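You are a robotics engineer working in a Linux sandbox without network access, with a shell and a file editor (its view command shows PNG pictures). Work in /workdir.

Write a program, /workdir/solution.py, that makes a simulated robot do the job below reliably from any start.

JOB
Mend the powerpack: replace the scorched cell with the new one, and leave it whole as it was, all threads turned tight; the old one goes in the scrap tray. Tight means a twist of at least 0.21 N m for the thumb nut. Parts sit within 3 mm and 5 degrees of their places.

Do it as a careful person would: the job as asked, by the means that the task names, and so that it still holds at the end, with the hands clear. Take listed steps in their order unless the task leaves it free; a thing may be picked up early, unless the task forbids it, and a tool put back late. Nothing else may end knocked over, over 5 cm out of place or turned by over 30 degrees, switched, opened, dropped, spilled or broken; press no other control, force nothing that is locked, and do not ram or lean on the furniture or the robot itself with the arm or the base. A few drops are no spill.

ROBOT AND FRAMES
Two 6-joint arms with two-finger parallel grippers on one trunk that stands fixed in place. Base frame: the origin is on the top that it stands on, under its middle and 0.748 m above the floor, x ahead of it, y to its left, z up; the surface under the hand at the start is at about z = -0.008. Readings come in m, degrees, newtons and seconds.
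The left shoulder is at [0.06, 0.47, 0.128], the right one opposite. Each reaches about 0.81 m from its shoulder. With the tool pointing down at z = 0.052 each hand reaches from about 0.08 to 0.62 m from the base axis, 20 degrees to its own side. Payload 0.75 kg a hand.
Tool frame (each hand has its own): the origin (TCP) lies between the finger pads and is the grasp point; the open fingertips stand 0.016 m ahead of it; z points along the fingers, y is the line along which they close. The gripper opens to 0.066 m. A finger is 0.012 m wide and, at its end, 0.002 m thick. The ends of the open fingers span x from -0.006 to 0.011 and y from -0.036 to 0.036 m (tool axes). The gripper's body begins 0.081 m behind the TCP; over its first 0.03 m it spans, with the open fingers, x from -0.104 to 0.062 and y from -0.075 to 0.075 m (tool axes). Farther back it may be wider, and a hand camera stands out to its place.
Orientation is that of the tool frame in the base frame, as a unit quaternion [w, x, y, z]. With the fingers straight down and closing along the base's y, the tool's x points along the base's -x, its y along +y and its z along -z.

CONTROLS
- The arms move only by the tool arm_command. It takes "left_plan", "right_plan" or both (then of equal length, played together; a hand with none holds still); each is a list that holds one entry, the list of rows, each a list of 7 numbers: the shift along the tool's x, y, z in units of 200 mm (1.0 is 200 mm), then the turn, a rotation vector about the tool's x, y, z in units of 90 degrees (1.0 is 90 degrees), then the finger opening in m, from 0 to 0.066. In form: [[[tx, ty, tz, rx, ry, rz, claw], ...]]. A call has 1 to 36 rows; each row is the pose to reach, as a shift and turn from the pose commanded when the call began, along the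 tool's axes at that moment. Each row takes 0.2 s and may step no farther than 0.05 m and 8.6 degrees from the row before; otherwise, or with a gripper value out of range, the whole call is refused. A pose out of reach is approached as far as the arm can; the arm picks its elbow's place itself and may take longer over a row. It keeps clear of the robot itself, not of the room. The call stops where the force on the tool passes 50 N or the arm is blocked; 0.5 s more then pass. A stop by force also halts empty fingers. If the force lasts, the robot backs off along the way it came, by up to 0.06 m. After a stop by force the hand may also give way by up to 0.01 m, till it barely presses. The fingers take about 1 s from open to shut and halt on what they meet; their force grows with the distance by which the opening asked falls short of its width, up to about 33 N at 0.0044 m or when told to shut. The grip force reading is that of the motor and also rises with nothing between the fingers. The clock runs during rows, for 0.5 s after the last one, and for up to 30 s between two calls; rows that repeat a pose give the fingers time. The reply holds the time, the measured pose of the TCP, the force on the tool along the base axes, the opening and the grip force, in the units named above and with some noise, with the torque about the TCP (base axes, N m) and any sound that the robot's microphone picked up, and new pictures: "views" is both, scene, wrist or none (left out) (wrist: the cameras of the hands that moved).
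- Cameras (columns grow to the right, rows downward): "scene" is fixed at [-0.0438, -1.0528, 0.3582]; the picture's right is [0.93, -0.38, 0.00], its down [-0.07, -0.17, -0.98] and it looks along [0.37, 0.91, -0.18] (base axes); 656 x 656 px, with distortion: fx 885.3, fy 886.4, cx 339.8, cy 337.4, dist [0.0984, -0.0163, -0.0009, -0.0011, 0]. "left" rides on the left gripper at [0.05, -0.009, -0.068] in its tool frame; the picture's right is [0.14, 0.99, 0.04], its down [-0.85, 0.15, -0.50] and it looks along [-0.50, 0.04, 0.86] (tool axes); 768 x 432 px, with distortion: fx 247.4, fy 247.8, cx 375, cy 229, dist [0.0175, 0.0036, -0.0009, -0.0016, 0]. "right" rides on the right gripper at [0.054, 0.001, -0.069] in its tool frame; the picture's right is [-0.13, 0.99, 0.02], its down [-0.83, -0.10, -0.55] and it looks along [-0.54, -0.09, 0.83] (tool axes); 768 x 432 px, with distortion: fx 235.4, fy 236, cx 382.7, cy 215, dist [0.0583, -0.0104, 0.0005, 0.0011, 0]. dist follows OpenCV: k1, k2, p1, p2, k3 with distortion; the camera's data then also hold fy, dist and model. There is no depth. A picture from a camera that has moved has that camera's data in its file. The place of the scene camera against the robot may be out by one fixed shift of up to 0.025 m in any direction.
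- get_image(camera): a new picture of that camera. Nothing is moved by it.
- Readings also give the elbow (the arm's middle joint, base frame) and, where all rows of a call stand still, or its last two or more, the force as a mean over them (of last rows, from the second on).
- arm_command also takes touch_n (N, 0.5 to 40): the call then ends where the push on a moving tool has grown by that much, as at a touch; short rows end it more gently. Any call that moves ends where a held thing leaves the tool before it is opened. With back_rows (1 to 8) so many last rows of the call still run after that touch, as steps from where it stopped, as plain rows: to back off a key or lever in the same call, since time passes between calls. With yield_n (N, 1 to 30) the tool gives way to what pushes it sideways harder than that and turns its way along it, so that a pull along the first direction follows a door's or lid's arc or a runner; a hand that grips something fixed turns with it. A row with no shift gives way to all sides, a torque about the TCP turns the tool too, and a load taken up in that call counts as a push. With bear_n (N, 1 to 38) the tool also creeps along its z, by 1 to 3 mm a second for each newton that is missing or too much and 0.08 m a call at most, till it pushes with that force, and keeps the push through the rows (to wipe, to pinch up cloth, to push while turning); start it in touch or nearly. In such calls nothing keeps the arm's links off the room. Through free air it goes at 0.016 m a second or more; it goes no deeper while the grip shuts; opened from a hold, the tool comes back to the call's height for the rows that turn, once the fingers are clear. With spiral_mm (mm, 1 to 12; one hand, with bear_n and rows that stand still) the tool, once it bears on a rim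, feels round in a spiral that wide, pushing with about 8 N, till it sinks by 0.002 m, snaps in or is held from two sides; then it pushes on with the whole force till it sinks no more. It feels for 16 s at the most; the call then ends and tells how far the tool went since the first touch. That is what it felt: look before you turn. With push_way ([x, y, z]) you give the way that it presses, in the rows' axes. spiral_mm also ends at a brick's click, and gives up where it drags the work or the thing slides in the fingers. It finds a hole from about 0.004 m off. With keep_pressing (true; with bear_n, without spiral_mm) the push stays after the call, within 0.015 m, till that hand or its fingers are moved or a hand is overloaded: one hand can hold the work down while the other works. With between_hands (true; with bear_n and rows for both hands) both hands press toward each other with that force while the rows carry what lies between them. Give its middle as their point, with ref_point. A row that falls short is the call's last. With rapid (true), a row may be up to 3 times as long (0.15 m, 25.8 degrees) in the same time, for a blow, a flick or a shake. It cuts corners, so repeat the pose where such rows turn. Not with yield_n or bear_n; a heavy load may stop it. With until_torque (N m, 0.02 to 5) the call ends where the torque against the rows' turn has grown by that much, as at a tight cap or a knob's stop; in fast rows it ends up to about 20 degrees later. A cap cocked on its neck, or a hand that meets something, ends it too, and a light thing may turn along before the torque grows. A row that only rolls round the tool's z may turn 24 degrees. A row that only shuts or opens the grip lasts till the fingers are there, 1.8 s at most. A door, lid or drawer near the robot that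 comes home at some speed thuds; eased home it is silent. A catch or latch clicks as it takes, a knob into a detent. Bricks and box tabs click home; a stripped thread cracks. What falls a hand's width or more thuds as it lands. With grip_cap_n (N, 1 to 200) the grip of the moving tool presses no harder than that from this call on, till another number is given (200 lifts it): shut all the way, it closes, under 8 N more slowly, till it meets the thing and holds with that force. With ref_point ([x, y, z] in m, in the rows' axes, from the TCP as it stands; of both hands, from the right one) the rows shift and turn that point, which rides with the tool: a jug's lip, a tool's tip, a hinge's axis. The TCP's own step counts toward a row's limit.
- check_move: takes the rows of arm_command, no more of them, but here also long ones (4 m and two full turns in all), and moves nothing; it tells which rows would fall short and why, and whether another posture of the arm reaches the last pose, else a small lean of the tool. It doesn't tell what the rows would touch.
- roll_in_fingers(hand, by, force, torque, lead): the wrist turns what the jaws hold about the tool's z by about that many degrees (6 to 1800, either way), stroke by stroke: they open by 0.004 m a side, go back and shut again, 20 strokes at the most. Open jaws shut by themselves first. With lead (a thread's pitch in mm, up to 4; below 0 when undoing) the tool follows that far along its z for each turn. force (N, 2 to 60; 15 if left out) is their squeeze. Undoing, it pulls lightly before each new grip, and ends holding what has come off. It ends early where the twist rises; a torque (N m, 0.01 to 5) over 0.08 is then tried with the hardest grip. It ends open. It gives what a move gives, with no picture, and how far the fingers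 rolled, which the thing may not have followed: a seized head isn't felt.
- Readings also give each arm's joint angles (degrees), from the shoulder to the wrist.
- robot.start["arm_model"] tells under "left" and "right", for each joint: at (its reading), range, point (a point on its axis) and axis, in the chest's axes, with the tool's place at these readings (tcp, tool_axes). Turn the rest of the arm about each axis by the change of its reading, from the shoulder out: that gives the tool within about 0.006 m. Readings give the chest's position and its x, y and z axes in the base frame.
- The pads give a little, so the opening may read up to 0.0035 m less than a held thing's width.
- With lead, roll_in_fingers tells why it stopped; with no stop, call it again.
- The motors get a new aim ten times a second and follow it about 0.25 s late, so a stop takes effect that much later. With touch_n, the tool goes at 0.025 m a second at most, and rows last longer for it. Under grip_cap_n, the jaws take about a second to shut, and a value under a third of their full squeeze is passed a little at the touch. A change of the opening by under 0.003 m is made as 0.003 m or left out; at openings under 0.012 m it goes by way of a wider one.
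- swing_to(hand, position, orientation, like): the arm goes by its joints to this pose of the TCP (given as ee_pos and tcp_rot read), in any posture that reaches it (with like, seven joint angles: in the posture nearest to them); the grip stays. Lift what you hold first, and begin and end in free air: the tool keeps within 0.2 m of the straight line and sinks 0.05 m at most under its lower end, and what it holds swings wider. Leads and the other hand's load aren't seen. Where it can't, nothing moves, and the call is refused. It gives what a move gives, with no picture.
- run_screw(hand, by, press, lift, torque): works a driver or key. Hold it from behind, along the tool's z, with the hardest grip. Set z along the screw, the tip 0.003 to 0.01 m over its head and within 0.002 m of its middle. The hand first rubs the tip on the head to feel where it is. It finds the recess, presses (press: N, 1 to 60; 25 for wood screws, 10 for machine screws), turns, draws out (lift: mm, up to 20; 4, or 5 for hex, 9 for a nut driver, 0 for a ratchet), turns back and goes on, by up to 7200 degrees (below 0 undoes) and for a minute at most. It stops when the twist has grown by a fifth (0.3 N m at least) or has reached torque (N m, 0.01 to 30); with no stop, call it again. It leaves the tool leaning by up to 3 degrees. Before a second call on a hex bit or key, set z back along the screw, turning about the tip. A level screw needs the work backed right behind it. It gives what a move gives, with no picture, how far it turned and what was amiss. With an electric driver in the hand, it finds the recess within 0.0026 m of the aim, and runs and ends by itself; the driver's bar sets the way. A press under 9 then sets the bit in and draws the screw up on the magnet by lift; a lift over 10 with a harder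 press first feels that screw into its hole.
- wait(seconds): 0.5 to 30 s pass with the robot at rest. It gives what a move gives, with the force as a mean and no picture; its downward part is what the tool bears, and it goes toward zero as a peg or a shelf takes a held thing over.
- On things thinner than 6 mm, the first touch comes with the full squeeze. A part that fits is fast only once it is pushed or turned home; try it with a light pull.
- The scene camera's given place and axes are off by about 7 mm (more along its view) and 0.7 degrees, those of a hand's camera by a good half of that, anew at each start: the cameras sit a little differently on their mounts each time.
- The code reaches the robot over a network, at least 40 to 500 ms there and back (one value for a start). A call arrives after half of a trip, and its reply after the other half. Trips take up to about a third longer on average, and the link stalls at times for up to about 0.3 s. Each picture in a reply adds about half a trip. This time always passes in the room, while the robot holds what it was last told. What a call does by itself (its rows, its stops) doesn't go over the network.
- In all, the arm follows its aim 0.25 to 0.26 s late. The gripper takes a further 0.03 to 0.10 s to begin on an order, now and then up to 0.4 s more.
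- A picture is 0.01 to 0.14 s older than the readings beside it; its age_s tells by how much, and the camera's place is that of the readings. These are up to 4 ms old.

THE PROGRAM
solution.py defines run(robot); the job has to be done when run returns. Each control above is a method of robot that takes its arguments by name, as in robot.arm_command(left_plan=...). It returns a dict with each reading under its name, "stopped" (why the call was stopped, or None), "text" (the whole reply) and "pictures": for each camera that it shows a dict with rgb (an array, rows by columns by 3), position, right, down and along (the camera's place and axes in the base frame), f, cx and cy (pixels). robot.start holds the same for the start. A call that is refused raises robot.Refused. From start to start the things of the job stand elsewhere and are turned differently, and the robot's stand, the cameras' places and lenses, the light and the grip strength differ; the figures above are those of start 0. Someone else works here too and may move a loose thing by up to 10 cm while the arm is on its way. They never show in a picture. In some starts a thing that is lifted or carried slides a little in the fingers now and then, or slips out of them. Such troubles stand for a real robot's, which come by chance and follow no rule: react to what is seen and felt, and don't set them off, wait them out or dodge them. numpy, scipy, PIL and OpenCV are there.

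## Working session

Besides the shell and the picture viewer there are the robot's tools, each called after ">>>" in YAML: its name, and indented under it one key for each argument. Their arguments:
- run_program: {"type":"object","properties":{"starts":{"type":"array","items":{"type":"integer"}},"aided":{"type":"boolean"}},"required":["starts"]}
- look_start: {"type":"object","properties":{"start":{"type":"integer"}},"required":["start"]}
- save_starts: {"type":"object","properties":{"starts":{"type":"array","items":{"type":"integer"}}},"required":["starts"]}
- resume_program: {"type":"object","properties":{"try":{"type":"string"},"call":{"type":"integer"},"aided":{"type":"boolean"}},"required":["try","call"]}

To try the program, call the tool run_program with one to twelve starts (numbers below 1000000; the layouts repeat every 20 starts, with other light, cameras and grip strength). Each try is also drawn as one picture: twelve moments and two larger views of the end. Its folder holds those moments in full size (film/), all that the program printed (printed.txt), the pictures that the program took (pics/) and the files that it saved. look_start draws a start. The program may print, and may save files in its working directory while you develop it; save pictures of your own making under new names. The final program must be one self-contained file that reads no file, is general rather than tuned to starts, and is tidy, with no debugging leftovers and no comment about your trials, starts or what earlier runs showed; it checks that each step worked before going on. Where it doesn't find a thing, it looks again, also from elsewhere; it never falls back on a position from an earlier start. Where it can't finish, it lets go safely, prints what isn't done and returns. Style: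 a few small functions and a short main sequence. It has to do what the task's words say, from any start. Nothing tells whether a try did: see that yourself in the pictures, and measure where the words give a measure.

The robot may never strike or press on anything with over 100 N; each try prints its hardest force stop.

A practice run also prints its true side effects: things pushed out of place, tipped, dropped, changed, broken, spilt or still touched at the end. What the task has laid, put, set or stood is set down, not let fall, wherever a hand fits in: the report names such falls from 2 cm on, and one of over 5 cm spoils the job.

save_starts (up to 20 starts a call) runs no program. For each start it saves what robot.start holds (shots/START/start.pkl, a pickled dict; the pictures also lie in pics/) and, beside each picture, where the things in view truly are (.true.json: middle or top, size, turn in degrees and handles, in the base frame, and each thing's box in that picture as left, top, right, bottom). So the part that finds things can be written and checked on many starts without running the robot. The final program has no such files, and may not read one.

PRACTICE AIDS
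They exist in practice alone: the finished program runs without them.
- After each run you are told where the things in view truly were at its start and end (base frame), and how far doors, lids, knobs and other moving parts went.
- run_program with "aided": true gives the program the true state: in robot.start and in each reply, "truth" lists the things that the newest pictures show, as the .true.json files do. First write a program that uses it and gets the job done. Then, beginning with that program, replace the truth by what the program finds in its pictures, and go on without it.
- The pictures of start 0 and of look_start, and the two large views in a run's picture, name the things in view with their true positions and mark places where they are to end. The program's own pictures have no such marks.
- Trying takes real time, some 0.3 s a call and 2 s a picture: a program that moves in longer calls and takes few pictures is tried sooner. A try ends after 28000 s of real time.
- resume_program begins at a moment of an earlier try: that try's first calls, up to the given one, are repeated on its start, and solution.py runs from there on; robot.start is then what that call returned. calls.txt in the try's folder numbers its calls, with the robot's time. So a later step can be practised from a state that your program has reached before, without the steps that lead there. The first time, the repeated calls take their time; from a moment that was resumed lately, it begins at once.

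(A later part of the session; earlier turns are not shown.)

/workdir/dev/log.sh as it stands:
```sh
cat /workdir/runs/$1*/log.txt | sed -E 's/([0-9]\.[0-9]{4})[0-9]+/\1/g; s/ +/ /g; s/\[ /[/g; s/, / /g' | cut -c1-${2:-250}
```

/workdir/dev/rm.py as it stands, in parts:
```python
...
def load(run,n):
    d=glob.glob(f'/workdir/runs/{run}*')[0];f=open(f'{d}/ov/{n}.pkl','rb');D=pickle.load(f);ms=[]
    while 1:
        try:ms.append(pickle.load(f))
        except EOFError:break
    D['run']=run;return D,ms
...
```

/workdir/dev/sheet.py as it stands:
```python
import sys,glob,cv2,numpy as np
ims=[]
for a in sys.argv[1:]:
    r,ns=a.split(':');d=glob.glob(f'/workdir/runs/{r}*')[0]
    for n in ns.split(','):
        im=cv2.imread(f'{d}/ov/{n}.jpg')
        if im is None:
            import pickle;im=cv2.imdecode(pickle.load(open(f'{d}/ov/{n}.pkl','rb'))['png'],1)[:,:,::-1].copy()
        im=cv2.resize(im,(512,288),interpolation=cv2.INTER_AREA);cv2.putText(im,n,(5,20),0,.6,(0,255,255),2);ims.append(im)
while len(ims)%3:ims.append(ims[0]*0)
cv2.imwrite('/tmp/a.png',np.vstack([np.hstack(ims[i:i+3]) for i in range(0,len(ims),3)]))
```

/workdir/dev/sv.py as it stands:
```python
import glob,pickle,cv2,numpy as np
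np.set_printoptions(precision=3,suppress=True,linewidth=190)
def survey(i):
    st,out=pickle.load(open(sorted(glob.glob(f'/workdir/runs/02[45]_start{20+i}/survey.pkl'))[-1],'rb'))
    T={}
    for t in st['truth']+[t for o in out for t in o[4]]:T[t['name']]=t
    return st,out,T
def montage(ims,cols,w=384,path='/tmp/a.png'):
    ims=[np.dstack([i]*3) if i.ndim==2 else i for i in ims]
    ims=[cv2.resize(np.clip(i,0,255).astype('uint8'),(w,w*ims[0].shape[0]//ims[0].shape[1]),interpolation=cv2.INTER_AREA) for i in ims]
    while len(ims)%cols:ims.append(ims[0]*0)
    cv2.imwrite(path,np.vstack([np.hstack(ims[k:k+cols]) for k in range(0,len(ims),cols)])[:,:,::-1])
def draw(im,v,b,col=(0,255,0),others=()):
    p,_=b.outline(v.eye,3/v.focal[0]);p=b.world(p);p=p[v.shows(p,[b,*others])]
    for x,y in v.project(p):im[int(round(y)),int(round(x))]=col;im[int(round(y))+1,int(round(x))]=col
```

```bash
cd /workdir; cat dev/lg.sh; sh dev/lg.sh 062_start101 10 11 150 | head -130
```

```text
# lg.sh RUN [from step] [to step]
sh /workdir/dev/log.sh $1 ${4:-140} | awk -v a=${2:-1} -v b=${3:-99} '/=== STEP/{s=$5} s>=a&&s<=b' | grep -v "> l[oia]\|> set_down\|> grasp\|> enter"
[278 p69] === STEP 10 fit_new_cell t816 cpu229
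[280 p70] match pack 0.72 c1.00 d [-0. 0. -0. -0. 0. -0.] err[8.8 6. 2.8] tilt0 
[283 p71] match cell 0.66 c0.67 d [-0.3 0.6 -1.3 0. -0.1 -5.3] err[12.4 8.7 3.5] tilt0 
[286 p72] match cell 0.69 c0.76 d [0.5 0. -0.6 -0.1 0.1 -9. ] err[13.3 10.4 3.3] tilt0 
[288 p72] settle [-0.5 0.2 0. 0.3 -0.3 -0.2]
[291 p72] dip [-0.3 0.4 -0.2 0. -0.4 -0.1] lag-0.01
[292 p72] set_claw gap 0.0171
[294 p73] match cell 0.72 c0.97 d [-0.1 -0.2 0.7 -0.7 0.4 -0. ] err[12.9 10.7 3.8] tilt4 
[294 p73] check_load x1.1 z7.7 pitch-24.4
[294 p73] spot [540. 490. -4.8 0. 0. -80. ]
[294 p73] CHAOS cell [545.3 494.4 195.6 -79.9]
[295 p73] arm_command heard: thud
[297 p73] set_claw gap 0.0
[297 p73] TROUBLE in lay practice drop
[297 p73] SAID fit new cell: practice drop
[301 p74] match pack 0.73 c1.00 d [-0. -0. 0. -0. 0. 0.] err[8.6 6.1 2.2] tilt0 
[301 p74] > seek cell t886
[307 p77] match cell 0.00 c0.49 d [0. 0. 0. 0. -0. 0.] err[-25.4 14.3 4.2] tilt90 mytilt0
[307 p77] match cell 0.66 c1.00 d [-0.6 -0.4 0.1 -0.5 1.2 13.7] err[-0.4 16.3 4.3] tilt90 mytilt90
[311 p77] settle [0.3 -0.4 0. 0.4 -0.2 -0. ]
[312 p77] dip [-0.2 1.5 -1.7 0.9 0.1 -0.4] lag0.82
[313 p77] > seek cell t943
[320 p80] match cell 0.00 c0.77 d [-0. -0. -0. -0. -0. 0.] err[14.7 18.6 9.3] tilt90 mytilt0
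[320 p80] match cell 0.68 c1.00 d [-0.3 -0.5 -0.2 -0.9 0.7 14.8] err[-0.2 15.9 4.9] tilt90 mytilt89
[327 p83] match cell 0.00 c0.33 d [0. 0. 0. -0. 0. -0.] err[-25.7 15. 8.4] tilt90 mytilt0
[327 p83] match cell 0.59 c1.00 d [-0.6 -0.6 0.4 -0.2 0.3 -8.7] err[0.3 16.1 4.7] tilt90 mytilt89
[330 p83] settle [-0.2 0.2 0. -0.2 -0.8 -0.2]
[331 p83] dip [-1.1 0.1 -3.4 -0.1 -0.2 -0.4] lag0.57
[332 p83] > seek cell t1037
[339 p86] match cell 0.00 c1.00 d [0. 0. 0. -0. -0. -0.] err[9.2 11.2 0.3] tilt90 mytilt0
[339 p86] match cell 0.71 c1.00 d [0. -0.5 0. -0.1 -0. 10.2] err[-0.3 15.1 2.6] tilt90 mytilt90
[346 p89] match cell 0.00 c0.39 d [0. 0. 0. 0. 0. 0.] err[-25.6 12.5 2.3] tilt90 mytilt0
[346 p89] match cell 0.64 c1.00 d [0. -0.1 -0. -0. 0.2 -21.4] err[-0.5 14.9 2.3] tilt90 mytilt90
[349 p89] settle [0. -0.1 -0. -0.2 -0. -0.1]
[350 p89] dip [-0.3 -0.7 -3.5 -0.2 0.2 -0.2] lag0.71
[351 p89] > seek cell t1122
[358 p92] match cell 0.00 c0.00 d [0. -0. 0. -0. -0. 0.] err[-29.4 10.9 7.7] tilt90 mytilt0
[358 p92] match cell 0.58 c1.00 d [-0. 0.2 -0. 0.2 -0. 12.8] err[-0.7 14.4 3.5] tilt90 mytilt90
[363 p92] settle [0.1 -0. 0. -0.6 -0.2 0. ]
[364 p92] dip [-0.4 -0.9 -3.1 -0.8 0.1 -0.1] lag0.73
[365 p92] > seek cell t1186
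[374 p95] match cell 0.00 c0.83 d [-0. 0. 0. -0. -0. -0.] err[3.9 19.1 7.9] tilt90 mytilt1
[374 p95] match cell 0.58 c0.93 d [-0.3 0.1 0.1 -0. 0.3 1.4] err[-1.4 14.4 5.2] tilt90 mytilt90
[381 p98] match cell 0.00 c0.50 d [-0. -0. 0. -0. 0. -0.] err[-3.8 16.8 2.5] tilt90 mytilt1
[381 p98] match cell 0.60 c1.00 d [-0.5 -0.5 -0. -0.1 0. -0.8] err[-1.2 14.6 3. ] tilt90 mytilt88
[384 p99] match cell 0.60 c0.96 d [-0.9 0.2 0.7 -0.1 -0.2 -0. ] err[-0.4 14.5 5.9] tilt90 
[387 p99] settle [0.2 0. -0. -0.2 -0.6 -0. ]
[389 p99] dip [1.2 -0.3 0.6 -0.2 -0.9 -0. ] lag0.06
[390 p99] set_claw gap 0.0171
[392 p100] match cell 0.74 c0.93 d [-0.7 -0.1 -0.4 -0.4 -1.9 0. ] err[-0.8 14.8 4.3] tilt86 
[392 p100] check_load x1.3 z10.8 pitch57.2
[392 p100] spot [88.3 113.7 5. -23.5 -87.8 -23.5]
[395 p101] match cell 0.72 c1.00 d [-4.4 0.5 -0.9 -0.1 1.4 0. ] err[7.9 1.8 2.5] tilt93 
[395 p101] check_load x0.2 z14.1 pitch57.3
[397 p101] dip [-0.8 1.6 -3.4 0.5 0.1 0. ] lag0.85
[398 p101] SAID fit new cell: the left hand cannot get at the cell
[401 p102] match pack 0.73 c1.00 d [0. 0. 0. 0. -0. 0.] err[8.8 5.9 2.6] tilt0 
[401 p102] > seek cell t1336
[407 p105] match cell 0.00 c0.40 d [0. 0. 0. -0. 0. 0.] err[29.3 -8.3 7.8] tilt90 mytilt0
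[407 p105] match cell 0.60 c1.00 d [0.2 0.1 0. -0.1 0.2 -8. ] err[7.1 2.5 7.3] tilt90 mytilt91
[410 p106] match cell 0.55 c1.00 d [0.3 0.4 0.6 0.1 -0. 0. ] err[6.4 2.5 7.4] tilt90 
[411 p106] settle [0.1 0.3 0. -0.1 -0.1 -0.1]
[413 p106] dip [-1.3 0.2 0.1 -0.3 0.2 0.1] lag-0.14
[414 p106] set_claw gap 0.0171
[416 p107] match cell 0.61 c1.00 d [1.7 0.2 0.2 0.1 -0.7 0. ] err[6.4 2.8 6.3] tilt93 
[416 p107] check_load x4.0 z9.4 pitch-57.3
[416 p107] spot [88.3 113.7 5. -110.4 29.6 110.4]
[418 p108] match cell 0.63 c1.00 d [0.5 0.4 -0.1 -0. -0.6 0. ] err[6.2 2. 6.3] tilt93 
[418 p108] check_load x4.1 z9.4 pitch-57.3
[420 p108] dip [0.3 1. -1.4 0.2 -0.1 -0. ] lag1.12
[421 p108] > seek cell t1414
[428 p111] match cell 0.00 c0.38 d [-0. 0. 0. 0. -0. 0.] err[29.5 -9.3 9.4] tilt90 mytilt0
[428 p111] match cell 0.62 c1.00 d [0. 0.4 0. 0.2 0.1 -16.6] err[7. 1.7 7.1] tilt90 mytilt90
[431 p112] match cell 0.57 c1.00 d [2.9 0.5 0.1 -0. 0.1 0. ] err[6.6 1.3 4.8] tilt90 
[434 p112] settle [-0.3 0.2 0. -0. 0.1 -0.1]
[438 p112] dip [-1.4 -0.2 1.1 -0.2 0.3 -0.2] lag0.76
[439 p112] set_claw gap 0.0171
[441 p113] match cell 0.71 c1.00 d [-1.9 0. 1.4 -0.3 0.2 0. ] err[6.4 2.7 6.2] tilt90 
[441 p113] check_load x3.3 z7.7 pitch-40.8
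[441 p113] spot [360. 230. -4.8 0. 0. -20. ]
[444 p114] match cell 0.69 c1.00 d [-0.2 0. 0.4 -0.4 -1.6 0. ] err[4.5 10.7 4.2] tilt6 
[444 p114] check_load x4.2 z6.3 pitch-39.6
[446 p114] dip [2.5 -2.2 0.6 -0.2 -0.1 -0.1] lag1.02
[451 p115] match cell 0.44 c0.43 d [-0.2 -0.1 -0.3 -0.1 0.1 4.8] err[4.8 10.3 2.4] tilt0 
[453 p116] match cell 0.71 c0.67 d [0. 0. -0.2 -0. 0. -2.2] err[5. 9.5 3.2] tilt0 
[455 p116] settle [0.1 0.3 -0. -0. -0. 0.1]
[457 p116] dip [0.4 -0.1 -0.8 -0. -0.2 0.3] lag-0.02
[458 p116] set_claw gap 0.0171
[460 p117] match cell 0.75 c0.69 d [-0.3 0.4 0.1 0.1 0.3 0. ] err[5.2 9.6 3.7] tilt6 
[460 p117] check_load x2.6 z7.2 pitch-0.2
[462 p118] match cell 0.75 c0.69 d [-0.1 0.2 -0.2 -0.1 0.2 -0. ] err[9.6 6.4 3.8] tilt0 
[462 p118] check_load x2.6 z7.4 pitch-0.4
[462 p118] match pack 0.61 c1.00 d [-0.2 -0.3 -0. 0.1 0. 0. ] err[8.5 6.1 2.6] tilt0 
[465 p118] settle [-0.4 -0.8 -0. -0. 0.1 -0.1]
[466 p118] slide [0.9 0. 0.3 0. -0. 0.1] lag-0.27
[467 p118] settle [-0.1 0.5 -0. -0. 0.1 0.2]
[468 p118] dip [0.6 0.5 -9.1 0.4 0.1 0.1] lag0.14
[469 p119] match cell 0.69 c0.54 d [-0.1 0.1 0.4 -0.1 -0.2 0. ] err[10.4 5.9 3.9] tilt0 
[469 p119] check_load x2.8 z7.0 pitch-0.1
[470 p119] slide [0.5 -0. 0.1 0.1 0.2 -0. ] lag-0.38
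[471 p119] dip [0.3 -0.2 0.5 0.6 0.2 0.1] lag1.20
[472 p119] === STEP 11 put_on bar t1554 cpu398
[475 p120] match pack 0.72 c0.98 d [-0. 0. 0. 0. -0. 0.] err[8.8 6.2 2.3] tilt0 
[477 p121] match bar 0.98 c1.00 d [-0. -0. -0. -0. -0. -0.] err[5. 2.6 2.9] tilt0 
[479 p122] match bar 0.99 c1.00 d [0. -0. 0. -0. 0. 0.] err[5.1 2.5 2.9] tilt0 
[482 p122] settle [-0.1 0.2 -0. -0.1 0.1 -0.1]
[485 p122] dip [-0.2 -0.4 0.2 -0.4 0.2 -0.2] lag0.11
[486 p122] set_claw gap 0.0361
[487 p123] match bar 0.98 c1.00 d [-0. -0. 0. -0. 0. 0.] err[5.1 2.3 2.7] tilt0 
[489 p124] match bar 0.98 c1.00 d [-0. 0.2 -0.2 0. 0. 0.2] err[5.4 2.9 3.5] tilt9 
[489 p124] check_load x2.5 z8.5 pitch0.3
[491 p125] match bar 0.97 c1.00 d [0. 0.2 0.2 -0. 0.2 0.3] err[8.4 5.4 3.6] tilt0 
[491 p125] check_load x2.5 z8.3 pitch0.1
[493 p125] settle [-0.2 0.3 -0. 0.2 0.1 0.2]
[494 p125] dip [-0.4 -0.6 -7.4 0.8 0.4 0.1] lag-0.01
[495 p126] match bar 0.96 c1.00 d [0. 0.2 -0. -0. -0. 0.2] err[8.5 5.7 3.6] tilt1 
[495 p126] check_load x2.5 z8.3 pitch0.1
[496 p126] slide [0.2 -0.3 -1.2 0.1 0.1 -0. ] lag-0.36
[497 p126] dip [0.1 -0.2 0.7 0.5 0.2 -0. ] lag1.44
```

```bash
cd /workdir/dev; cat > tpos.py <<'E'
from rm import *
r,name,a,b=sys.argv[1],sys.argv[2],int(sys.argv[3]),int(sys.argv[4]);last=None
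for n in range(a,b+1):
    try:D,ms=load(r,n)
    except FileNotFoundError:break
    ts=[(np.round(np.array(t['centre'])*1e3).astype(int).tolist(),t['yaw'],t['tilt']) for t in D['truth'] if t['name']==name and (name!='cell' or t['centre'][2]<.032)]
    if ts and ts!=last:print(n,ts);last=ts
E
python tpos.py 062_start101 cell 73 116; echo; python tpos.py 062_start111 cell 70 300; echo;  python tpos.py 062_start103 cell 70 300; for r in 102 103 105 111 114 117; do echo $r; python tpos.py 062_start$r "scorched cell" 60 130 | tr '\n' ' '; done
```

```text
74 [([585, 482, 1], -81.0, 90)]
78 [([580, 473, 1], -81.0, 90)]
84 [([565, 475, 1], 100.0, 90)]
90 [([540, 462, 1], 100.0, 90)]
93 [([535, 474, 1], 101.0, 90)]
102 [([49, 128, 1], -122.0, 90)]
109 [([53, 129, 1], -121.0, 90)]
115 [([357, 218, 26], 24.0, 0)]

70 [([233, -130, 23], 6.0, 0)]
91 [([262, -136, 1], 51.0, 90)]
98 [([255, -141, 1], -128.0, 90)]
104 [([249, -148, 1], -111.0, 90)]
110 [([253, -144, 1], 69.0, 90)]
113 [([254, -145, 1], 69.0, 90)]
121 [([254, -151, 1], -109.0, 90)]
127 [([258, -144, 1], -113.0, 90)]
130 [([256, -147, 1], 66.0, 90)]
141 [([257, -149, 1], 67.0, 90)]
147 [([260, -147, 1], -114.0, 90)]
156 [([257, -150, 1], -114.0, 90)]
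162 [([259, -149, 1], 65.0, 90)]
165 [([256, -154, 1], 65.0, 90)]
178 [([257, -157, 1], 69.0, 90)]
196 [([258, -151, 1], -110.0, 90)]
199 [([262, -141, 1], -110.0, 90)]
202 [([258, -146, 1], 70.0, 90)]
211 [([261, -141, 1], 70.0, 90)]
215 [([258, -145, 1], -118.0, 90)]
221 [([251, -155, 1], -119.0, 90)]

70 [([220, -336, 24], 164.0, 0)]
107 [([211, 145, 0], 123.0, 90)]
102
60 [([238, 204, 37], -61.0, 0)] 63 [([237, 203, 177], -61.0, 0)] 64 [([424, 66, 65], 49.0, 4)] 65 [([421, 70, 26], 49.0, 0)] 67 [([423, 75, 68], 49.0, 4)] 68 [([366, -63, 101], 39.0, 25)] 69 [([415, -37, 6], -171.0, 90)] 103
61 [([290, 123, 34], -103.0, 0)] 70 [([291, 122, 178], -103.0, 2)] 71 [([195, 76, 63], -59.0, 5)] 72 [([191, 82, 24], -59.0, 0)] 74 [([191, 88, 61], -59.0, 3)] 75 [([300, -190, 100], -51.0, 25)] 76 [([300, -116, 120], -147.0, 25)] 77 [([318, -183, 121], -26.0, 25)] 78 [([367, -150, 150], 71.0, 25)] 79 [([258, -166, 209], -150.0, 25)] 80 [([297, -238, 0], -41.0, 90)] 88 [([304, -230, 38], -7.0, 84)] 89 [([425, -311, 43], -46.0, 84)] 90 [([417, -317, 0], 90.0, 90)] 94 [([426, -314, 32], 62.0, 85)] 95 [([192, 92, 64], 67.0, 5)] 96 [([192, 88, 24], 67.0, 0)] 98 [([194, 93, 63], 67.0, 4)] 99 [([302, -178, 98], 65.0, 25)] 100 [([337, -135, 70], 61.0, 6)] 101 [([333, -140, 28], 60.0, 0)] 105
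70 [([151, 176, 40], -20.0, 0)] 74 [([152, 177, 185], -20.0, 0)] 75 [([345, 66, 72], 0.0, 5)] 76 [([340, 71, 30], 0.0, 0)] 78 [([341, 76, 71], 0.0, 4)] 79 [([305, -152, 105], -3.0, 25)] 80 [([244, -151, 30], -69.0, 98)] 111
60 [([194, 155, 33], -127.0, 0)] 65 [([196, 155, 164], -127.0, 0)] 66 [([288, 136, 60], 149.0, 5)] 67 [([284, 143, 23], 149.0, 0)] 69 [([286, 149, 51], 152.0, 3)] 70 [([245, -106, 1], -168.0, 90)] 78 [([248, -96, 34], 165.0, 85)] 79 [([286, 151, 64], 112.0, 5)] 80 [([283, 148, 23], 112.0, 0)] 82 [([286, 153, 65], 112.0, 4)] 83 [([279, -256, 104], 75.0, 24)] 84 [([310, -224, 66], 98.0, 6)] 85 [([301, -231, 27], 98.0, 0)] 98 [([301, -232, 27], 98.0, 0)] 104 [([301, -233, 27], 99.0, 0)] 117 [([301, -237, 27], 100.0, 0)] 114
60 [([376, 100, 38], -123.0, 0)] 63 [([377, 99, 177], -123.0, 0)] 64 [([251, 135, 68], -61.0, 6)] 65 [([247, 141, 28], -61.0, 0)] 67 [([248, 146, 71], -61.0, 4)] 68 [([403, -214, 106], -88.0, 25)] 69 [([410, -240, 21], 85.0, 66)] 117
60 [([293, 97, 36], -83.0, 0)] 65 [([293, 97, 184], -83.0, 1)] 66 [([168, 1, 99], -78.0, 1)] 67 [([153, -34, 4], -6.0, 90)] 79 [([153, -35, 4], -5.0, 90)] 93 [([152, -35, 4], -6.0, 90)] 
```

```bash
cd /workdir; sh dev/lg.sh 062_start111 10 10 130 | grep -v "cell 0.00 c" | head -75; sh dev/lg.sh 062_start103 10 10 130 | head -34
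```

```text
[352 p86] === STEP 10 fit_new_cell t1162 cpu223
[355 p87] match pack 0.64 c1.00 d [-0.1 0. 0.1 0. 0. 0. ] err[-4.2 -1.8 0.9] tilt0 
[358 p88] match cell 0.60 c0.67 d [0.1 0.1 -0.2 -0. 0. -4.1] err[-3.5 -4. 1. ] tilt0 
[362 p89] match cell 0.58 c0.67 d [-0.1 -0.1 0.1 -0.1 0. 0.9] err[-5.6 -1.5 1.8] tilt0 
[364 p89] settle [0.1 0.2 0. -0.2 0.1 0.1]
[366 p89] dip [0.5 0.3 0.6 -0.3 0. 0. ] lag-0.17
[367 p89] set_claw gap 0.0155
[369 p90] match cell 0.53 c0.88 d [-0.3 -0.4 -10.6 -0.1 0.8 -0. ] err[-6. -2.6 0.8] tilt2 
[369 p90] check_load x7.0 z18.3 pitch-25.2
[369 p90] spot [340. 270. -7.5 0. 0. -40. ]
[369 p90] CHAOS cell [214.6 -91. 286.1 -100.3]
[370 p90] arm_command heard: thud
[372 p90] set_claw gap 0.0
[372 p90] TROUBLE in lay practice drop
[372 p90] SAID fit new cell: practice drop
[376 p91] match pack 0.59 c0.75 d [-0. 0. 0. 0. 0. 0.] err[-4.1 -1.6 1.1] tilt0 
[376 p91] > seek cell t1251
[383 p94] match cell 0.54 c1.00 d [0.2 -0. -0. 0.1 -0.1 -32.6] err[-2.9 -4.7 4.6] tilt90 mytilt89
[390 p97] match cell 0.54 c1.00 d [-0. -0.5 -0. -0.3 0.1 -15.4] err[-3.5 -4.1 5.9] tilt90 mytilt89
[397 p97] settle [0.2 -0.4 0. -0.7 -0.7 0.1]
[398 p97] dip [1.4 -1.1 2.5 -1.1 -0.9 0.1] lag0.94
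[399 p97] > seek cell t1366
[407 p100] match cell 0.54 c1.00 d [-0. 0.1 0. 0. -0. -0.4] err[-2.5 -4.1 3.7] tilt90 mytilt90
[414 p103] match cell 0.55 c0.94 d [-0. -0. 0. -0.2 -0. 13.6] err[-2.7 -4. 3. ] tilt90 mytilt91
[420 p103] settle [-0.1 -0.2 0. -0.3 -0.3 0.1]
[421 p103] dip [0.3 -1.6 2.8 -0.8 -0.3 0.1] lag0.95
[422 p103] > seek cell t1476
[430 p106] match cell 0.36 c1.00 d [-0.1 -0.2 0. -0.1 0.1 -0.3] err[-2.3 -1.3 2.8] tilt90 mytilt101
[437 p109] match cell 0.47 c1.00 d [-0. 0.1 -0.1 0.2 -0.1 13.8] err[-3.6 -3.7 1.5] tilt90 mytilt89
[444 p109] settle [-0.4 0.2 0. -0.2 -0.3 -0.1]
[445 p109] dip [0.4 -0.5 2.2 -0.5 -0.2 0.1] lag0.91
[446 p109] > seek cell t1585
[454 p112] match cell 0.46 c1.00 d [-0.4 -0.5 -0. -1.1 0.4 -5.8] err[-3. -4.2 4.6] tilt90 mytilt89
[463 p112] settle [0.1 -0.4 0. -0.1 -0.4 -0. ]
[464 p112] dip [0.9 -1.8 1.3 -0.5 -0.5 -0. ] lag0.76
[465 p112] > seek cell t1670
[473 p115] match cell 0.48 c1.00 d [0. -0.1 0. -0.1 0. -15.9] err[-2.4 -3.7 5.2] tilt90 mytilt88
[476 p116] match cell 0.66 c1.00 d [-0.6 -0.8 0. -0.1 -0.2 -0. ] err[-2.6 -4.4 4.6] tilt90 
[481 p116] settle [-0.4 -0.2 -0. -0.4 0.2 -0. ]
[482 p116] dip [2.2 9.5 17. 2.4 -1.3 0.3] lag1.53
[482 p116] TROUBLE in grasp the fingers do not get round the cell
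[482 p116] SAID fit new cell: the fingers do not get round the cell
[487 p117] match pack 0.64 c1.00 d [-0.1 0. 0.1 0. 0. 0. ] err[-4.1 -1.5 0.9] tilt0 
[487 p117] > seek cell t1754
[495 p120] match cell 0.48 c1.00 d [-0.7 0. -0.1 0.2 -0.1 -21.6] err[-2.9 -3.8 6.2] tilt90 mytilt91
[504 p120] settle [0.2 0.2 0. -0.3 -0.6 -0.1]
[505 p120] dip [1.4 -1.5 -0.1 -0.6 -0.7 0.2] lag0.51
[506 p120] > seek cell t1841
[514 p123] match cell 0.51 c1.00 d [0.3 0.2 0. -0.1 0. 9.4] err[-2.5 -4. 3. ] tilt90 mytilt89
[521 p126] match cell 0.47 c1.00 d [-0.2 -0.1 -0.2 0.2 -0.1 -0.1] err[-2.5 -4. 2.2] tilt90 mytilt91
[528 p126] settle [-0.1 0.2 0. -0. 0.1 0.1]
[529 p126] dip [1.1 -0.6 1.6 -0.2 -0.1 0.1] lag0.76
[530 p126] > seek cell t1952
[538 p129] match cell 0.46 c1.00 d [-0.6 -1.1 0. -2.1 0.8 -6.4] err[-2.8 -4.6 5. ] tilt90 mytilt90
[544 p129] settle [0.4 -0. 0. 0. -0.4 0.2]
[545 p129] dip [1.9 -1.2 1.6 -0.4 -0.6 0.3] lag0.82
[546 p129] > seek cell t2027
[554 p132] match cell 0.47 c1.00 d [0.2 0.1 0. 0.3 -0.3 -16.8] err[-3.3 -3.7 5.4] tilt90 mytilt89
[561 p135] match cell 0.50 c1.00 d [0.1 -0.3 0. 0.1 0.1 7.8] err[-3.3 -3.9 4.5] tilt90 mytilt92
[564 p136] match cell 0.61 c1.00 d [-2. -0.7 0.5 -0.3 -0.1 -0. ] err[-3.1 -4.6 6.1] tilt90 
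[565 p136] settle [0.1 0.4 -0. 0. -0.2 0.1]
[566 p136] dip [2.9 6.9 19.7 2.7 -1.8 0.2] lag2.21
[566 p136] TROUBLE in grasp the fingers do not get round the cell
[566 p136] SAID fit new cell: the fingers do not get round the cell
[571 p137] match pack 0.64 c1.00 d [-0.1 0. 0.1 0. 0. 0. ] err[-4.1 -1.3 1.2] tilt0 
[571 p137] > seek cell t2132
[579 p140] match cell 0.47 c1.00 d [-0.4 0.6 0. 0.5 0.3 13. ] err[-3.4 -3.5 6.1] tilt90 mytilt90
[587 p140] settle [0.1 0.2 0. 0.2 -0.6 0. ]
[588 p140] dip [0.1 -1.4 1.6 -0. -0.5 -0.1] lag0.60
[589 p140] > seek cell t2215
[597 p143] match cell 0.51 c1.00 d [0. 0.2 -0.1 0.3 -0. 15.8] err[-2.9 -3.9 5. ] tilt90 mytilt89
[604 p146] match cell 0.48 c0.95 d [-0.1 0.2 -0.1 1.3 0.3 1.6] err[-3.6 -3.7 5.5] tilt90 mytilt89
[609 p146] settle [-0.2 0.4 0. -0.2 -0.5 -0.1]
[610 p146] dip [0.9 -1.2 2.2 -0.8 -0.6 0.2] lag0.92
[611 p146] > seek cell t2319
[387 p102] === STEP 10 fit_new_cell t1288 cpu272
[390 p103] match pack 0.70 c1.00 d [-0. -0. 0. -0. 0. 0.] err[-11.8 -4.5 0.5] tilt0 
[393 p104] match cell 0.65 c0.67 d [0.1 -0. -0.2 -0. -0. -3.7] err[-12.3 -5.6 0.4] tilt0 
[395 p105] match cell 0.57 c0.70 d [0.2 0. -0.2 0.1 -0.1 -6.8] err[-12.2 -3.2 2.4] tilt0 
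[396 p105] settle [0.4 0.1 -0. 0.3 -0.5 -0.1]
[398 p105] dip [0.3 0.2 -0.3 -0.1 0.1 -0.1] lag0.09
[399 p105] set_claw gap 0.0175
[401 p106] match cell 0.72 c1.00 d [1. 0.1 -0.7 -0.1 0.7 -0. ] err[-11.8 -4.5 2. ] tilt11 
[401 p106] check_load x1.2 z8.9 pitch-24.9
[401 p106] spot [180. 80. -9.1 0. 0. 40. ]
[401 p106] CHAOS cell [177.6 83.8 90.9 40.3]
[404 p106] set_claw gap 0.0
[404 p106] TROUBLE in lay practice drop
[404 p106] SAID fit new cell: practice drop
[408 p107] match pack 0.71 c1.00 d [0. -0. -0. -0. 0. -0.] err[-12. -4.6 0.3] tilt0 
[408 p107] > seek cell t1369
[414 p110] match cell 0.00 c0.64 d [-0. 0. 0. -0. -0. -0.] err[-0.1 4.3 2.6] tilt90 mytilt0
[414 p110] match cell 0.28 c1.00 d [-0.1 -1. -0. -0.9 0. 0.4] err[-11.9 -3.8 1.7] tilt90 mytilt88
[421 p113] match cell 0.00 c0.66 d [0. 0. 0. 0. 0. 0.] err[-19.8 -22.1 1.8] tilt90 mytilt0
[421 p113] match cell 0.41 c0.99 d [-0.1 0. 0. 0.3 -0. 1.8] err[-11.2 -2.8 2.4] tilt90 mytilt108
[428 p116] match cell 0.00 c0.67 d [0. -0. 0. 0. -0. 0.] err[4.6 6.5 -1. ] tilt90 mytilt0
[428 p116] match cell 0.25 c1.00 d [-0.1 -0.1 0.2 -0.2 0. -15.8] err[-11.6 -3.8 3.4] tilt90 mytilt90
[435 p119] match cell 0.00 c0.86 d [0. 0. 0. 0. 0. 0.] err[10.2 10.6 0.4] tilt90 mytilt0
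[435 p119] match cell 0.28 c0.63 d [-0. 0.7 -0.1 0.2 -0. 9.3] err[-15.2 0.9 2.4] tilt90 mytilt120
[442 p122] match cell 0.00 c0.00 d [0. 0. 0. 0. 0. 0.] err[-33.9 -4.6 3.7] tilt90 mytilt0
[442 p122] match cell 0.26 c1.00 d [-14.7 -18.2 4.7 -17.7 18.5 13.3] err[-11.5 -3.3 2.7] tilt90 mytilt90
[449 p125] match cell 0.00 c0.37 d [-0. 0. 0. 0. -0. 0.] err[9.6 10.9 1. ] tilt90 mytilt0
[449 p125] match cell 0.24 c0.95 d [-6.1 -5.8 1.4 -5.7 5.8 -1.9] err[-10.8 -3.2 0.8] tilt90 mytilt95
[456 p128] match cell 0.00 c0.03 d [0. 0. 0. -0. 0. -0.] err[-6.8 13.2 -2. ] tilt90 mytilt0
[456 p128] match cell 0.26 c1.00 d [-10.6 -11.8 3. -12.1 10.7 -2. ] err[-11.4 -3. 2.5] tilt90 mytilt91
[463 p131] match cell 0.00 c0.56 d [0. 0. 0. -0. 0. -0.] err[8.7 10.1 -1.1] tilt90 mytilt0
[463 p131] match cell 0.34 c1.00 d [0. 1. 0.1 0.8 -0. 11.5] err[-10.1 -2.7 -1.2] tilt90 mytilt104
[463 p131] TROUBLE in seek the cell is not to be seen
[463 p131] SAID fit new cell: the cell is not to be seen
```

```bash
cd /workdir/runs; for d in 04* 05* 06*; do [ -f $d/log.txt ] && echo -n "$d:$(grep -c '=== STEP' $d/log.txt) "; done; echo; grep -B2 "left the tool\|slipped out" 0[3-6]*/log.txt | grep -v "TROUBLE\|^--" | cut -c1-210 | head -60
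```

```text
042_start49:11 043_start49:2 044_start52:3 045_start52:10 046_start44:2 046_start46:2 046_start47:2 046_start48:2 046_start50:2 046_start53:2 046_start55:2 046_start56:2 046_start59:2 047_start40:2 047_start42:1 047_start44:2 047_start45:1 047_start51:2 047_start54:2 047_start57:2 047_start58:2 048_start52:8 049_start52:1 050_start52:3 051_start62:20 051_start65:20 052_start65:1 053_start65:1 055_start63:20 055_start66:20 055_start68:20 055_start72:20 055_start77:20 056_start61:20 056_start64:1 056_start67:1 056_start69:20 056_start70:15 056_start71:20 056_start73:14 056_start74:20 056_start75:1 056_start76:1 056_start78:20 056_start79:14 057_start73:1 058_start73:1 059_start80:4 059_start84:20 059_start87:5 059_start90:16 059_start93:8 059_start95:20 059_start96:9 059_start99:20 060_start87:0 061_start87:0 062_start101:20 062_start102:20 062_start103:11 062_start105:10 062_start108:6 062_start111:11 062_start114:20 062_start117:18 
030_start17/log.txt-[242 p56]   match pad 0.93 c1.00 d [ 2.2 -0.3 -0.7  0.1 -1.1 -0.1] err[-2.5 -3.2  2.6] tilt1
030_start17/log.txt-[242 p56]  > lay  left [100.  155.   -6.9   0.    0.    0. ] t709
030_start17/log.txt:[243 p56] arm_command STOP stopped in row 8 (left hand): the held thing left the tool; the commanded pose is now the measured one
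035_start3/log.txt-[645 p151]  stroke [304.  221.9 139.1 162.1] gap 0.0273 lag[ 0.3 -0.9 -0.7  0.3 -0.1 -0.4]
035_start3/log.txt-[647 p151]  stroke [304.6 223.2 139.1 161.9] gap 0.0269 lag[ 0.4 -0.5 -0.7  0.6 -0.3 -0.2]
035_start3/log.txt:[649 p151] arm_command STOP stopped in row 13 (left hand): the held thing left the tool; the commanded pose is now the measured one
035_start3/log.txt-[694 p153]  stroke [327.7 222.5 133.2 164.4] gap 0.0269 lag[ 0.  -0.5 -0.5  0.   0.1 -0.2]
035_start3/log.txt-[696 p153]  stroke [327.9 222.6 132.4 165.7] gap 0.0269 lag[ 0.1 -0.4 -0.5 -0.1  0.1 -1.3]
035_start3/log.txt:[698 p153] arm_command STOP stopped in row 12 (left hand): the held thing left the tool; the commanded pose is now the measured one
035_start3/log.txt-[749 p156]   dip [ 0.1  0.1 -1.4 -0.5  0.3  0. ] lag-0.35
035_start3/log.txt-[750 p156]   set_claw gap 0.0269
035_start3/log.txt:[751 p156] arm_command STOP stopped in row 10 (left hand): the held thing left the tool; the commanded pose is now the measured one
035_start3/log.txt-[777 p159]   dip [-0.6 -0.1  0.5  0.2  0.3  0.3] lag-0.16
035_start3/log.txt-[778 p159]   set_claw gap 0.0269
035_start3/log.txt:[779 p159] arm_command STOP stopped in row 11 (left hand): the held thing left the tool; the commanded pose is now the measured one
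035_start3/log.txt-[812 p162]   dip [-0.2  0.6 -0.5  0.2 -0.1  0.1] lag0.18
035_start3/log.txt-[813 p162]   set_claw gap 0.0269
035_start3/log.txt:[814 p162] arm_command STOP stopped in row 7 (left hand): the held thing left the tool; the commanded pose is now the measured one
043_start49/log.txt-[281 p72]  spot [120.    5.   -0.6   0.    0.  100. ]
043_start49/log.txt-[281 p72]  > lay  right [120.    5.   -0.6   0.    0.  100. ] t861
043_start49/log.txt:[282 p72] arm_command STOP stopped in row 12 (right hand): the held thing left the tool; the commanded pose is now the measured one
056_start69/log.txt-[200 p51]   check_load x2.9 z6.7 pitch0.2
056_start69/log.txt-[200 p51]  > lay  left [320.  370.   -0.4   0.    0.    0. ] t683
056_start69/log.txt:[201 p51] arm_command STOP stopped in row 18 (left hand): the held thing left the tool; the commanded pose is now the measured one
056_start69/log.txt:[202 p51]  SAID take off board: stopped in row 18 (left hand): the held thing left the tool; the commanded pose is now the measured one
056_start70/log.txt-[415 p102]    match board 0.75 c0.65 d [0.4 0.1 0.1 0.6 0.3 0.1] err[-2.9 -1.7  1.3] tilt6 
056_start70/log.txt-[415 p102]   check_load x4.2 z9.5 pitch-0.3
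056_start70/log.txt:[416 p102] arm_command STOP heard: thud | stopped in row 20 (left hand): the held thing left the tool; the commanded pose is now the measured one
056_start70/log.txt:[417 p102]  SAID put on board: stopped in row 20 (left hand): the held thing left the tool; the commanded pose is now the measured one
056_start70/log.txt-[462 p115]    match hood 0.99 c1.00 d [-0.   0.   0.1 -0.   0.2  0.1] err[-1.6 -1.7  2. ] tilt5 
056_start70/log.txt-[462 p115]   check_load x0.9 z5.7 pitch0.5
056_start70/log.txt:[463 p115] arm_command STOP stopped in row 6 (left hand): the held thing left the tool; the commanded pose is now the measured one
056_start70/log.txt:[464 p115]  SAID put on hood: stopped in row 6 (left hand): the held thing left the tool; the commanded pose is now the measured one
056_start73/log.txt-[417 p98]   set_claw gap 0.0367
056_start73/log.txt-[417 p98]  > lift  left t1235
056_start73/log.txt:[418 p98] arm_command STOP stopped in row 4 (left hand): the held thing left the tool; the commanded pose is now the measured one
056_start73/log.txt:[419 p98]  SAID put on board: stopped in row 4 (left hand): the held thing left the tool; the commanded pose is now the measured one
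056_start74/log.txt-[411 p103]   set_claw gap 0.0228
056_start74/log.txt-[411 p103]  > lift  left t1194
056_start74/log.txt:[412 p103] arm_command STOP stopped in row 7 (left hand): the held thing left the tool; the commanded pose is now the measured one
056_start74/log.txt:[413 p103]  SAID put on handle: stopped in row 7 (left hand): the held thing left the tool; the commanded pose is now the measured one
056_start79/log.txt-[205 p51]   check_load x3.3 z7.5 pitch0.0
056_start79/log.txt-[205 p51]  > lay  left [260.  290.   -0.2   0.    0.    0. ] t702
056_start79/log.txt:[206 p51] arm_command STOP heard: thud | stopped in row 27 (left hand): the held thing left the tool; the commanded pose is now the measured one
056_start79/log.txt:[207 p51]  SAID take off board: stopped in row 27 (left hand): the held thing left the tool; the commanded pose is now the measured one
056_start79/log.txt-[489 p116]    match board 0.76 c0.20 d [ 0.2 -0.1  0.6  0.2  0.1 -0.1] err[-7.7 -4.9  0.9] tilt8 
056_start79/log.txt-[489 p116]   check_load x4.1 z9.6 pitch-0.1
056_start79/log.txt:[490 p116] arm_command STOP stopped in row 6 (left hand): the held thing left the tool; the commanded pose is now the measured one
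056_start79/log.txt:[491 p116]  SAID put on board: stopped in row 6 (left hand): the held thing left the tool; the commanded pose is now the measured one
056_start79/log.txt-[514 p123]    check_load x2.9 z19.8 pitch1.1
056_start79/log.txt-[515 p123]    > set_down left [180.  240.   18.7 120. ] 0.012 t1589
056_start79/log.txt:[516 p123] arm_command STOP stopped in row 24 (left hand): the held thing left the tool; the commanded pose is now the measured one
056_start79/log.txt:[517 p123]  SAID put on board: stopped in row 24 (left hand): the held thing left the tool; the commanded pose is now the measured one
```

```bash
cd /workdir/dev; python sheet.py 062_start103:108,109,110 062_start105:81,82,83 062_start114:69,70,71; sh lg.sh 062_start117 16 17 130 | grep -v "nut 0.00 c" | tail -50 | cut -c1-130; python tpos.py 062_start117 "thumb nut" 140 260 | tail -5
```

```text
[777 p176] stroke -18 tq 0.02 free -460 [274.6 204.2 139.4 151. ] gap 0.0277 lag[-1.5 -0.6]
[779 p176] stroke -18 tq 0.08 free -478 [274.5 204.8 139.5 88.1] gap 0.028 lag[-1.5 -0.7]
[780 p176] stroke -18 tq 0.21 free -496 [274.6 204.7 139.5 70.6] gap 0.0277 lag[-1.5 -1.3]
[782 p176] stroke -12 tq 0.36 free -508 [274.7 204.7 138.7 59. ] gap 0.028 lag[-0.8 -1.4]
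[784 p176] stroke -6 tq 0.51 free -514 [274.8 204.8 138.6 53.2] gap 0.028 lag[-0.9 -1.6]
[785 p176] === STEP 17 put_on nut t2331 cpu474
[788 p177] match pack 0.76 c0.68 d [-0. 0. 0. 0. 0. -0.] err[-4.7 -1.8 2.6] tilt0 
[790 p178] > seek nut t2350
[797 p181] match nut 0.81 c1.00 d [0. 0. 0. 0. 0. -0.] err[-2.1 -1.6 3.6] tilt0 mytilt0
[797 p181] match nut 0.81 c1.00 d [-0. -0. -0. -0. 0. -0.] err[-2.1 -1.6 3.5] tilt0 mytilt1
[800 p182] match nut 0.65 c0.05 d [-0.5 0. -0. 0. 0. -4.6] err[-2.4 -1.2 3.7] tilt0 
[802 p183] match nut 0.91 c1.00 d [-0. -0. 0. -0. 0. -0.1] err[-1.8 -1.3 3.3] tilt0 
[808 p183] settle [-0.2 0.2 -0. 0.2 -0.7 0.2]
[811 p183] dip [-0.3 0.6 -1.4 0.3 -0.5 0.3] lag0.13
[812 p183] set_claw gap 0.0277
[814 p184] match nut 0.77 c1.00 d [0.4 0.1 -0.2 -0.3 0.2 -0.1] err[-1.9 -0.9 3.8] tilt7 
[814 p184] check_load x-0.1 z6.7 pitch-0.3
[814 p184] CHAOS nut [294.7 18. 212. 80.6]
[817 p184] set_claw gap 0.0
[817 p184] SAID put on nut: practice drop
[822 p185] match pack 0.73 c0.65 d [-0. 0. 0. 0. 0. -0.] err[-5. -1.8 2.8] tilt0 
[822 p185] > seek nut t2459
[835 p191] match nut 0.46 c1.00 d [-0.1 -0.2 0. 0. 0.1 1. ] err[190.2 -223.8 -117. ] tilt149 mytilt134
[842 p194] match nut 0.40 c0.79 d [-0.2 0.6 0. 0. -0.1 2.4] err[189.8 -176.4 -108.1] tilt149 mytilt121
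[856 p200] match nut 0.35 c0.70 d [1.4 0.9 0. -0.2 0.1 1.4] err[-53.6 -261.9 -116. ] tilt149 mytilt77
[870 p206] match nut 0.31 c0.86 d [-0.5 1.1 0.2 2. -0.3 6.3] err[-50.6 -231.5 -119.6] tilt149 mytilt79
[877 p209] match nut 0.32 c0.97 d [-0.1 -0. 0. 0.4 0.2 0.3] err[-51.5 -232.9 -118.7] tilt149 mytilt74
[877 p209] TROUBLE in seek the nut is not to be seen
[877 p209] SAID put on nut: the nut is not to be seen
[881 p210] match pack 0.72 c0.64 d [0. -0. 0. -0. -0. -0.] err[-4.8 -1.9 2.6] tilt0 
[881 p210] > seek nut t2796
[895 p216] match nut 0.40 c0.68 d [2.3 1.6 -0. -0.1 0.5 6.4] err[194.2 -202.4 -116.4] tilt149 mytilt132
[923 p228] match nut 0.35 c0.36 d [-0.2 0.1 0. -0.1 0.1 -0.9] err[195.3 -207.1 -118.9] tilt149 mytilt62
[930 p231] match nut 0.38 c0.24 d [-0.8 -0.8 0. -0.1 0.1 3.4] err[192.2 -135.4 -105.9] tilt149 mytilt120
[936 p234] match nut 0.37 c1.00 d [1.1 -0.7 0. 0.1 -0.7 -34.7] err[197.4 -232.7 -117. ] tilt149 mytilt82
[936 p234] TROUBLE in seek the nut is not to be seen
[936 p234] SAID put on nut: the nut is not to be seen
[939 p235] match pack 0.72 c0.66 d [-0.1 -0. 0. -0. 0. 0. ] err[-4.8 -1.9 2.7] tilt0 
[939 p235] > seek nut t3122
[975 p250] match nut 0.46 c1.00 d [0.2 -0.3 0. -0.1 0.6 2.1] err[9.5 -23.3 16.3] tilt149 mytilt146
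[997 p259] match nut 0.30 c0.00 d [-3.4 0. -0.1 -0.3 -0.8 19.3] err[197.1 -232.2 -121. ] tilt149 mytilt88
[997 p259] TROUBLE in seek the nut is not to be seen
[997 p259] SAID put on nut: the nut is not to be seen
[1001 p260] match pack 0.73 c0.67 d [-0. -0. -0. -0. 0. 0.] err[-5. -1.7 2.4] tilt0 
[1001 p260] > seek nut t3476
[1007 p263] match nut 0.58 c0.59 d [-0. 0. 0. 0. -0. -0.] err[-1.3 -1.4 6.1] tilt149 mytilt31
[1007 p263] SAID put on nut: there is no room for the hand
[1009 p264] match pack 0.71 c0.66 d [-0. 0. 0. -0. 0. 0.] err[-5. -1.9 2.8] tilt0 
[1009 p264] SAID put on nut: there is no room for the hand
[1009 p264] END t3530 cpu972
174 [([280, 205, 132], 25.0, 1), ([421, 471, -1], 21.0, 0)]
175 [([280, 205, 130], 84.0, 0), ([421, 471, -1], 21.0, 0)]
177 [([277, 207, 125], -102.0, 0), ([421, 471, -1], 21.0, 0)]
184 [([277, 207, 125], -102.0, 0), ([434, 471, 41], 21.0, 7)]
185 [([277, 207, 125], -102.0, 0), ([279, 36, 123], -148.0, 149)]
```

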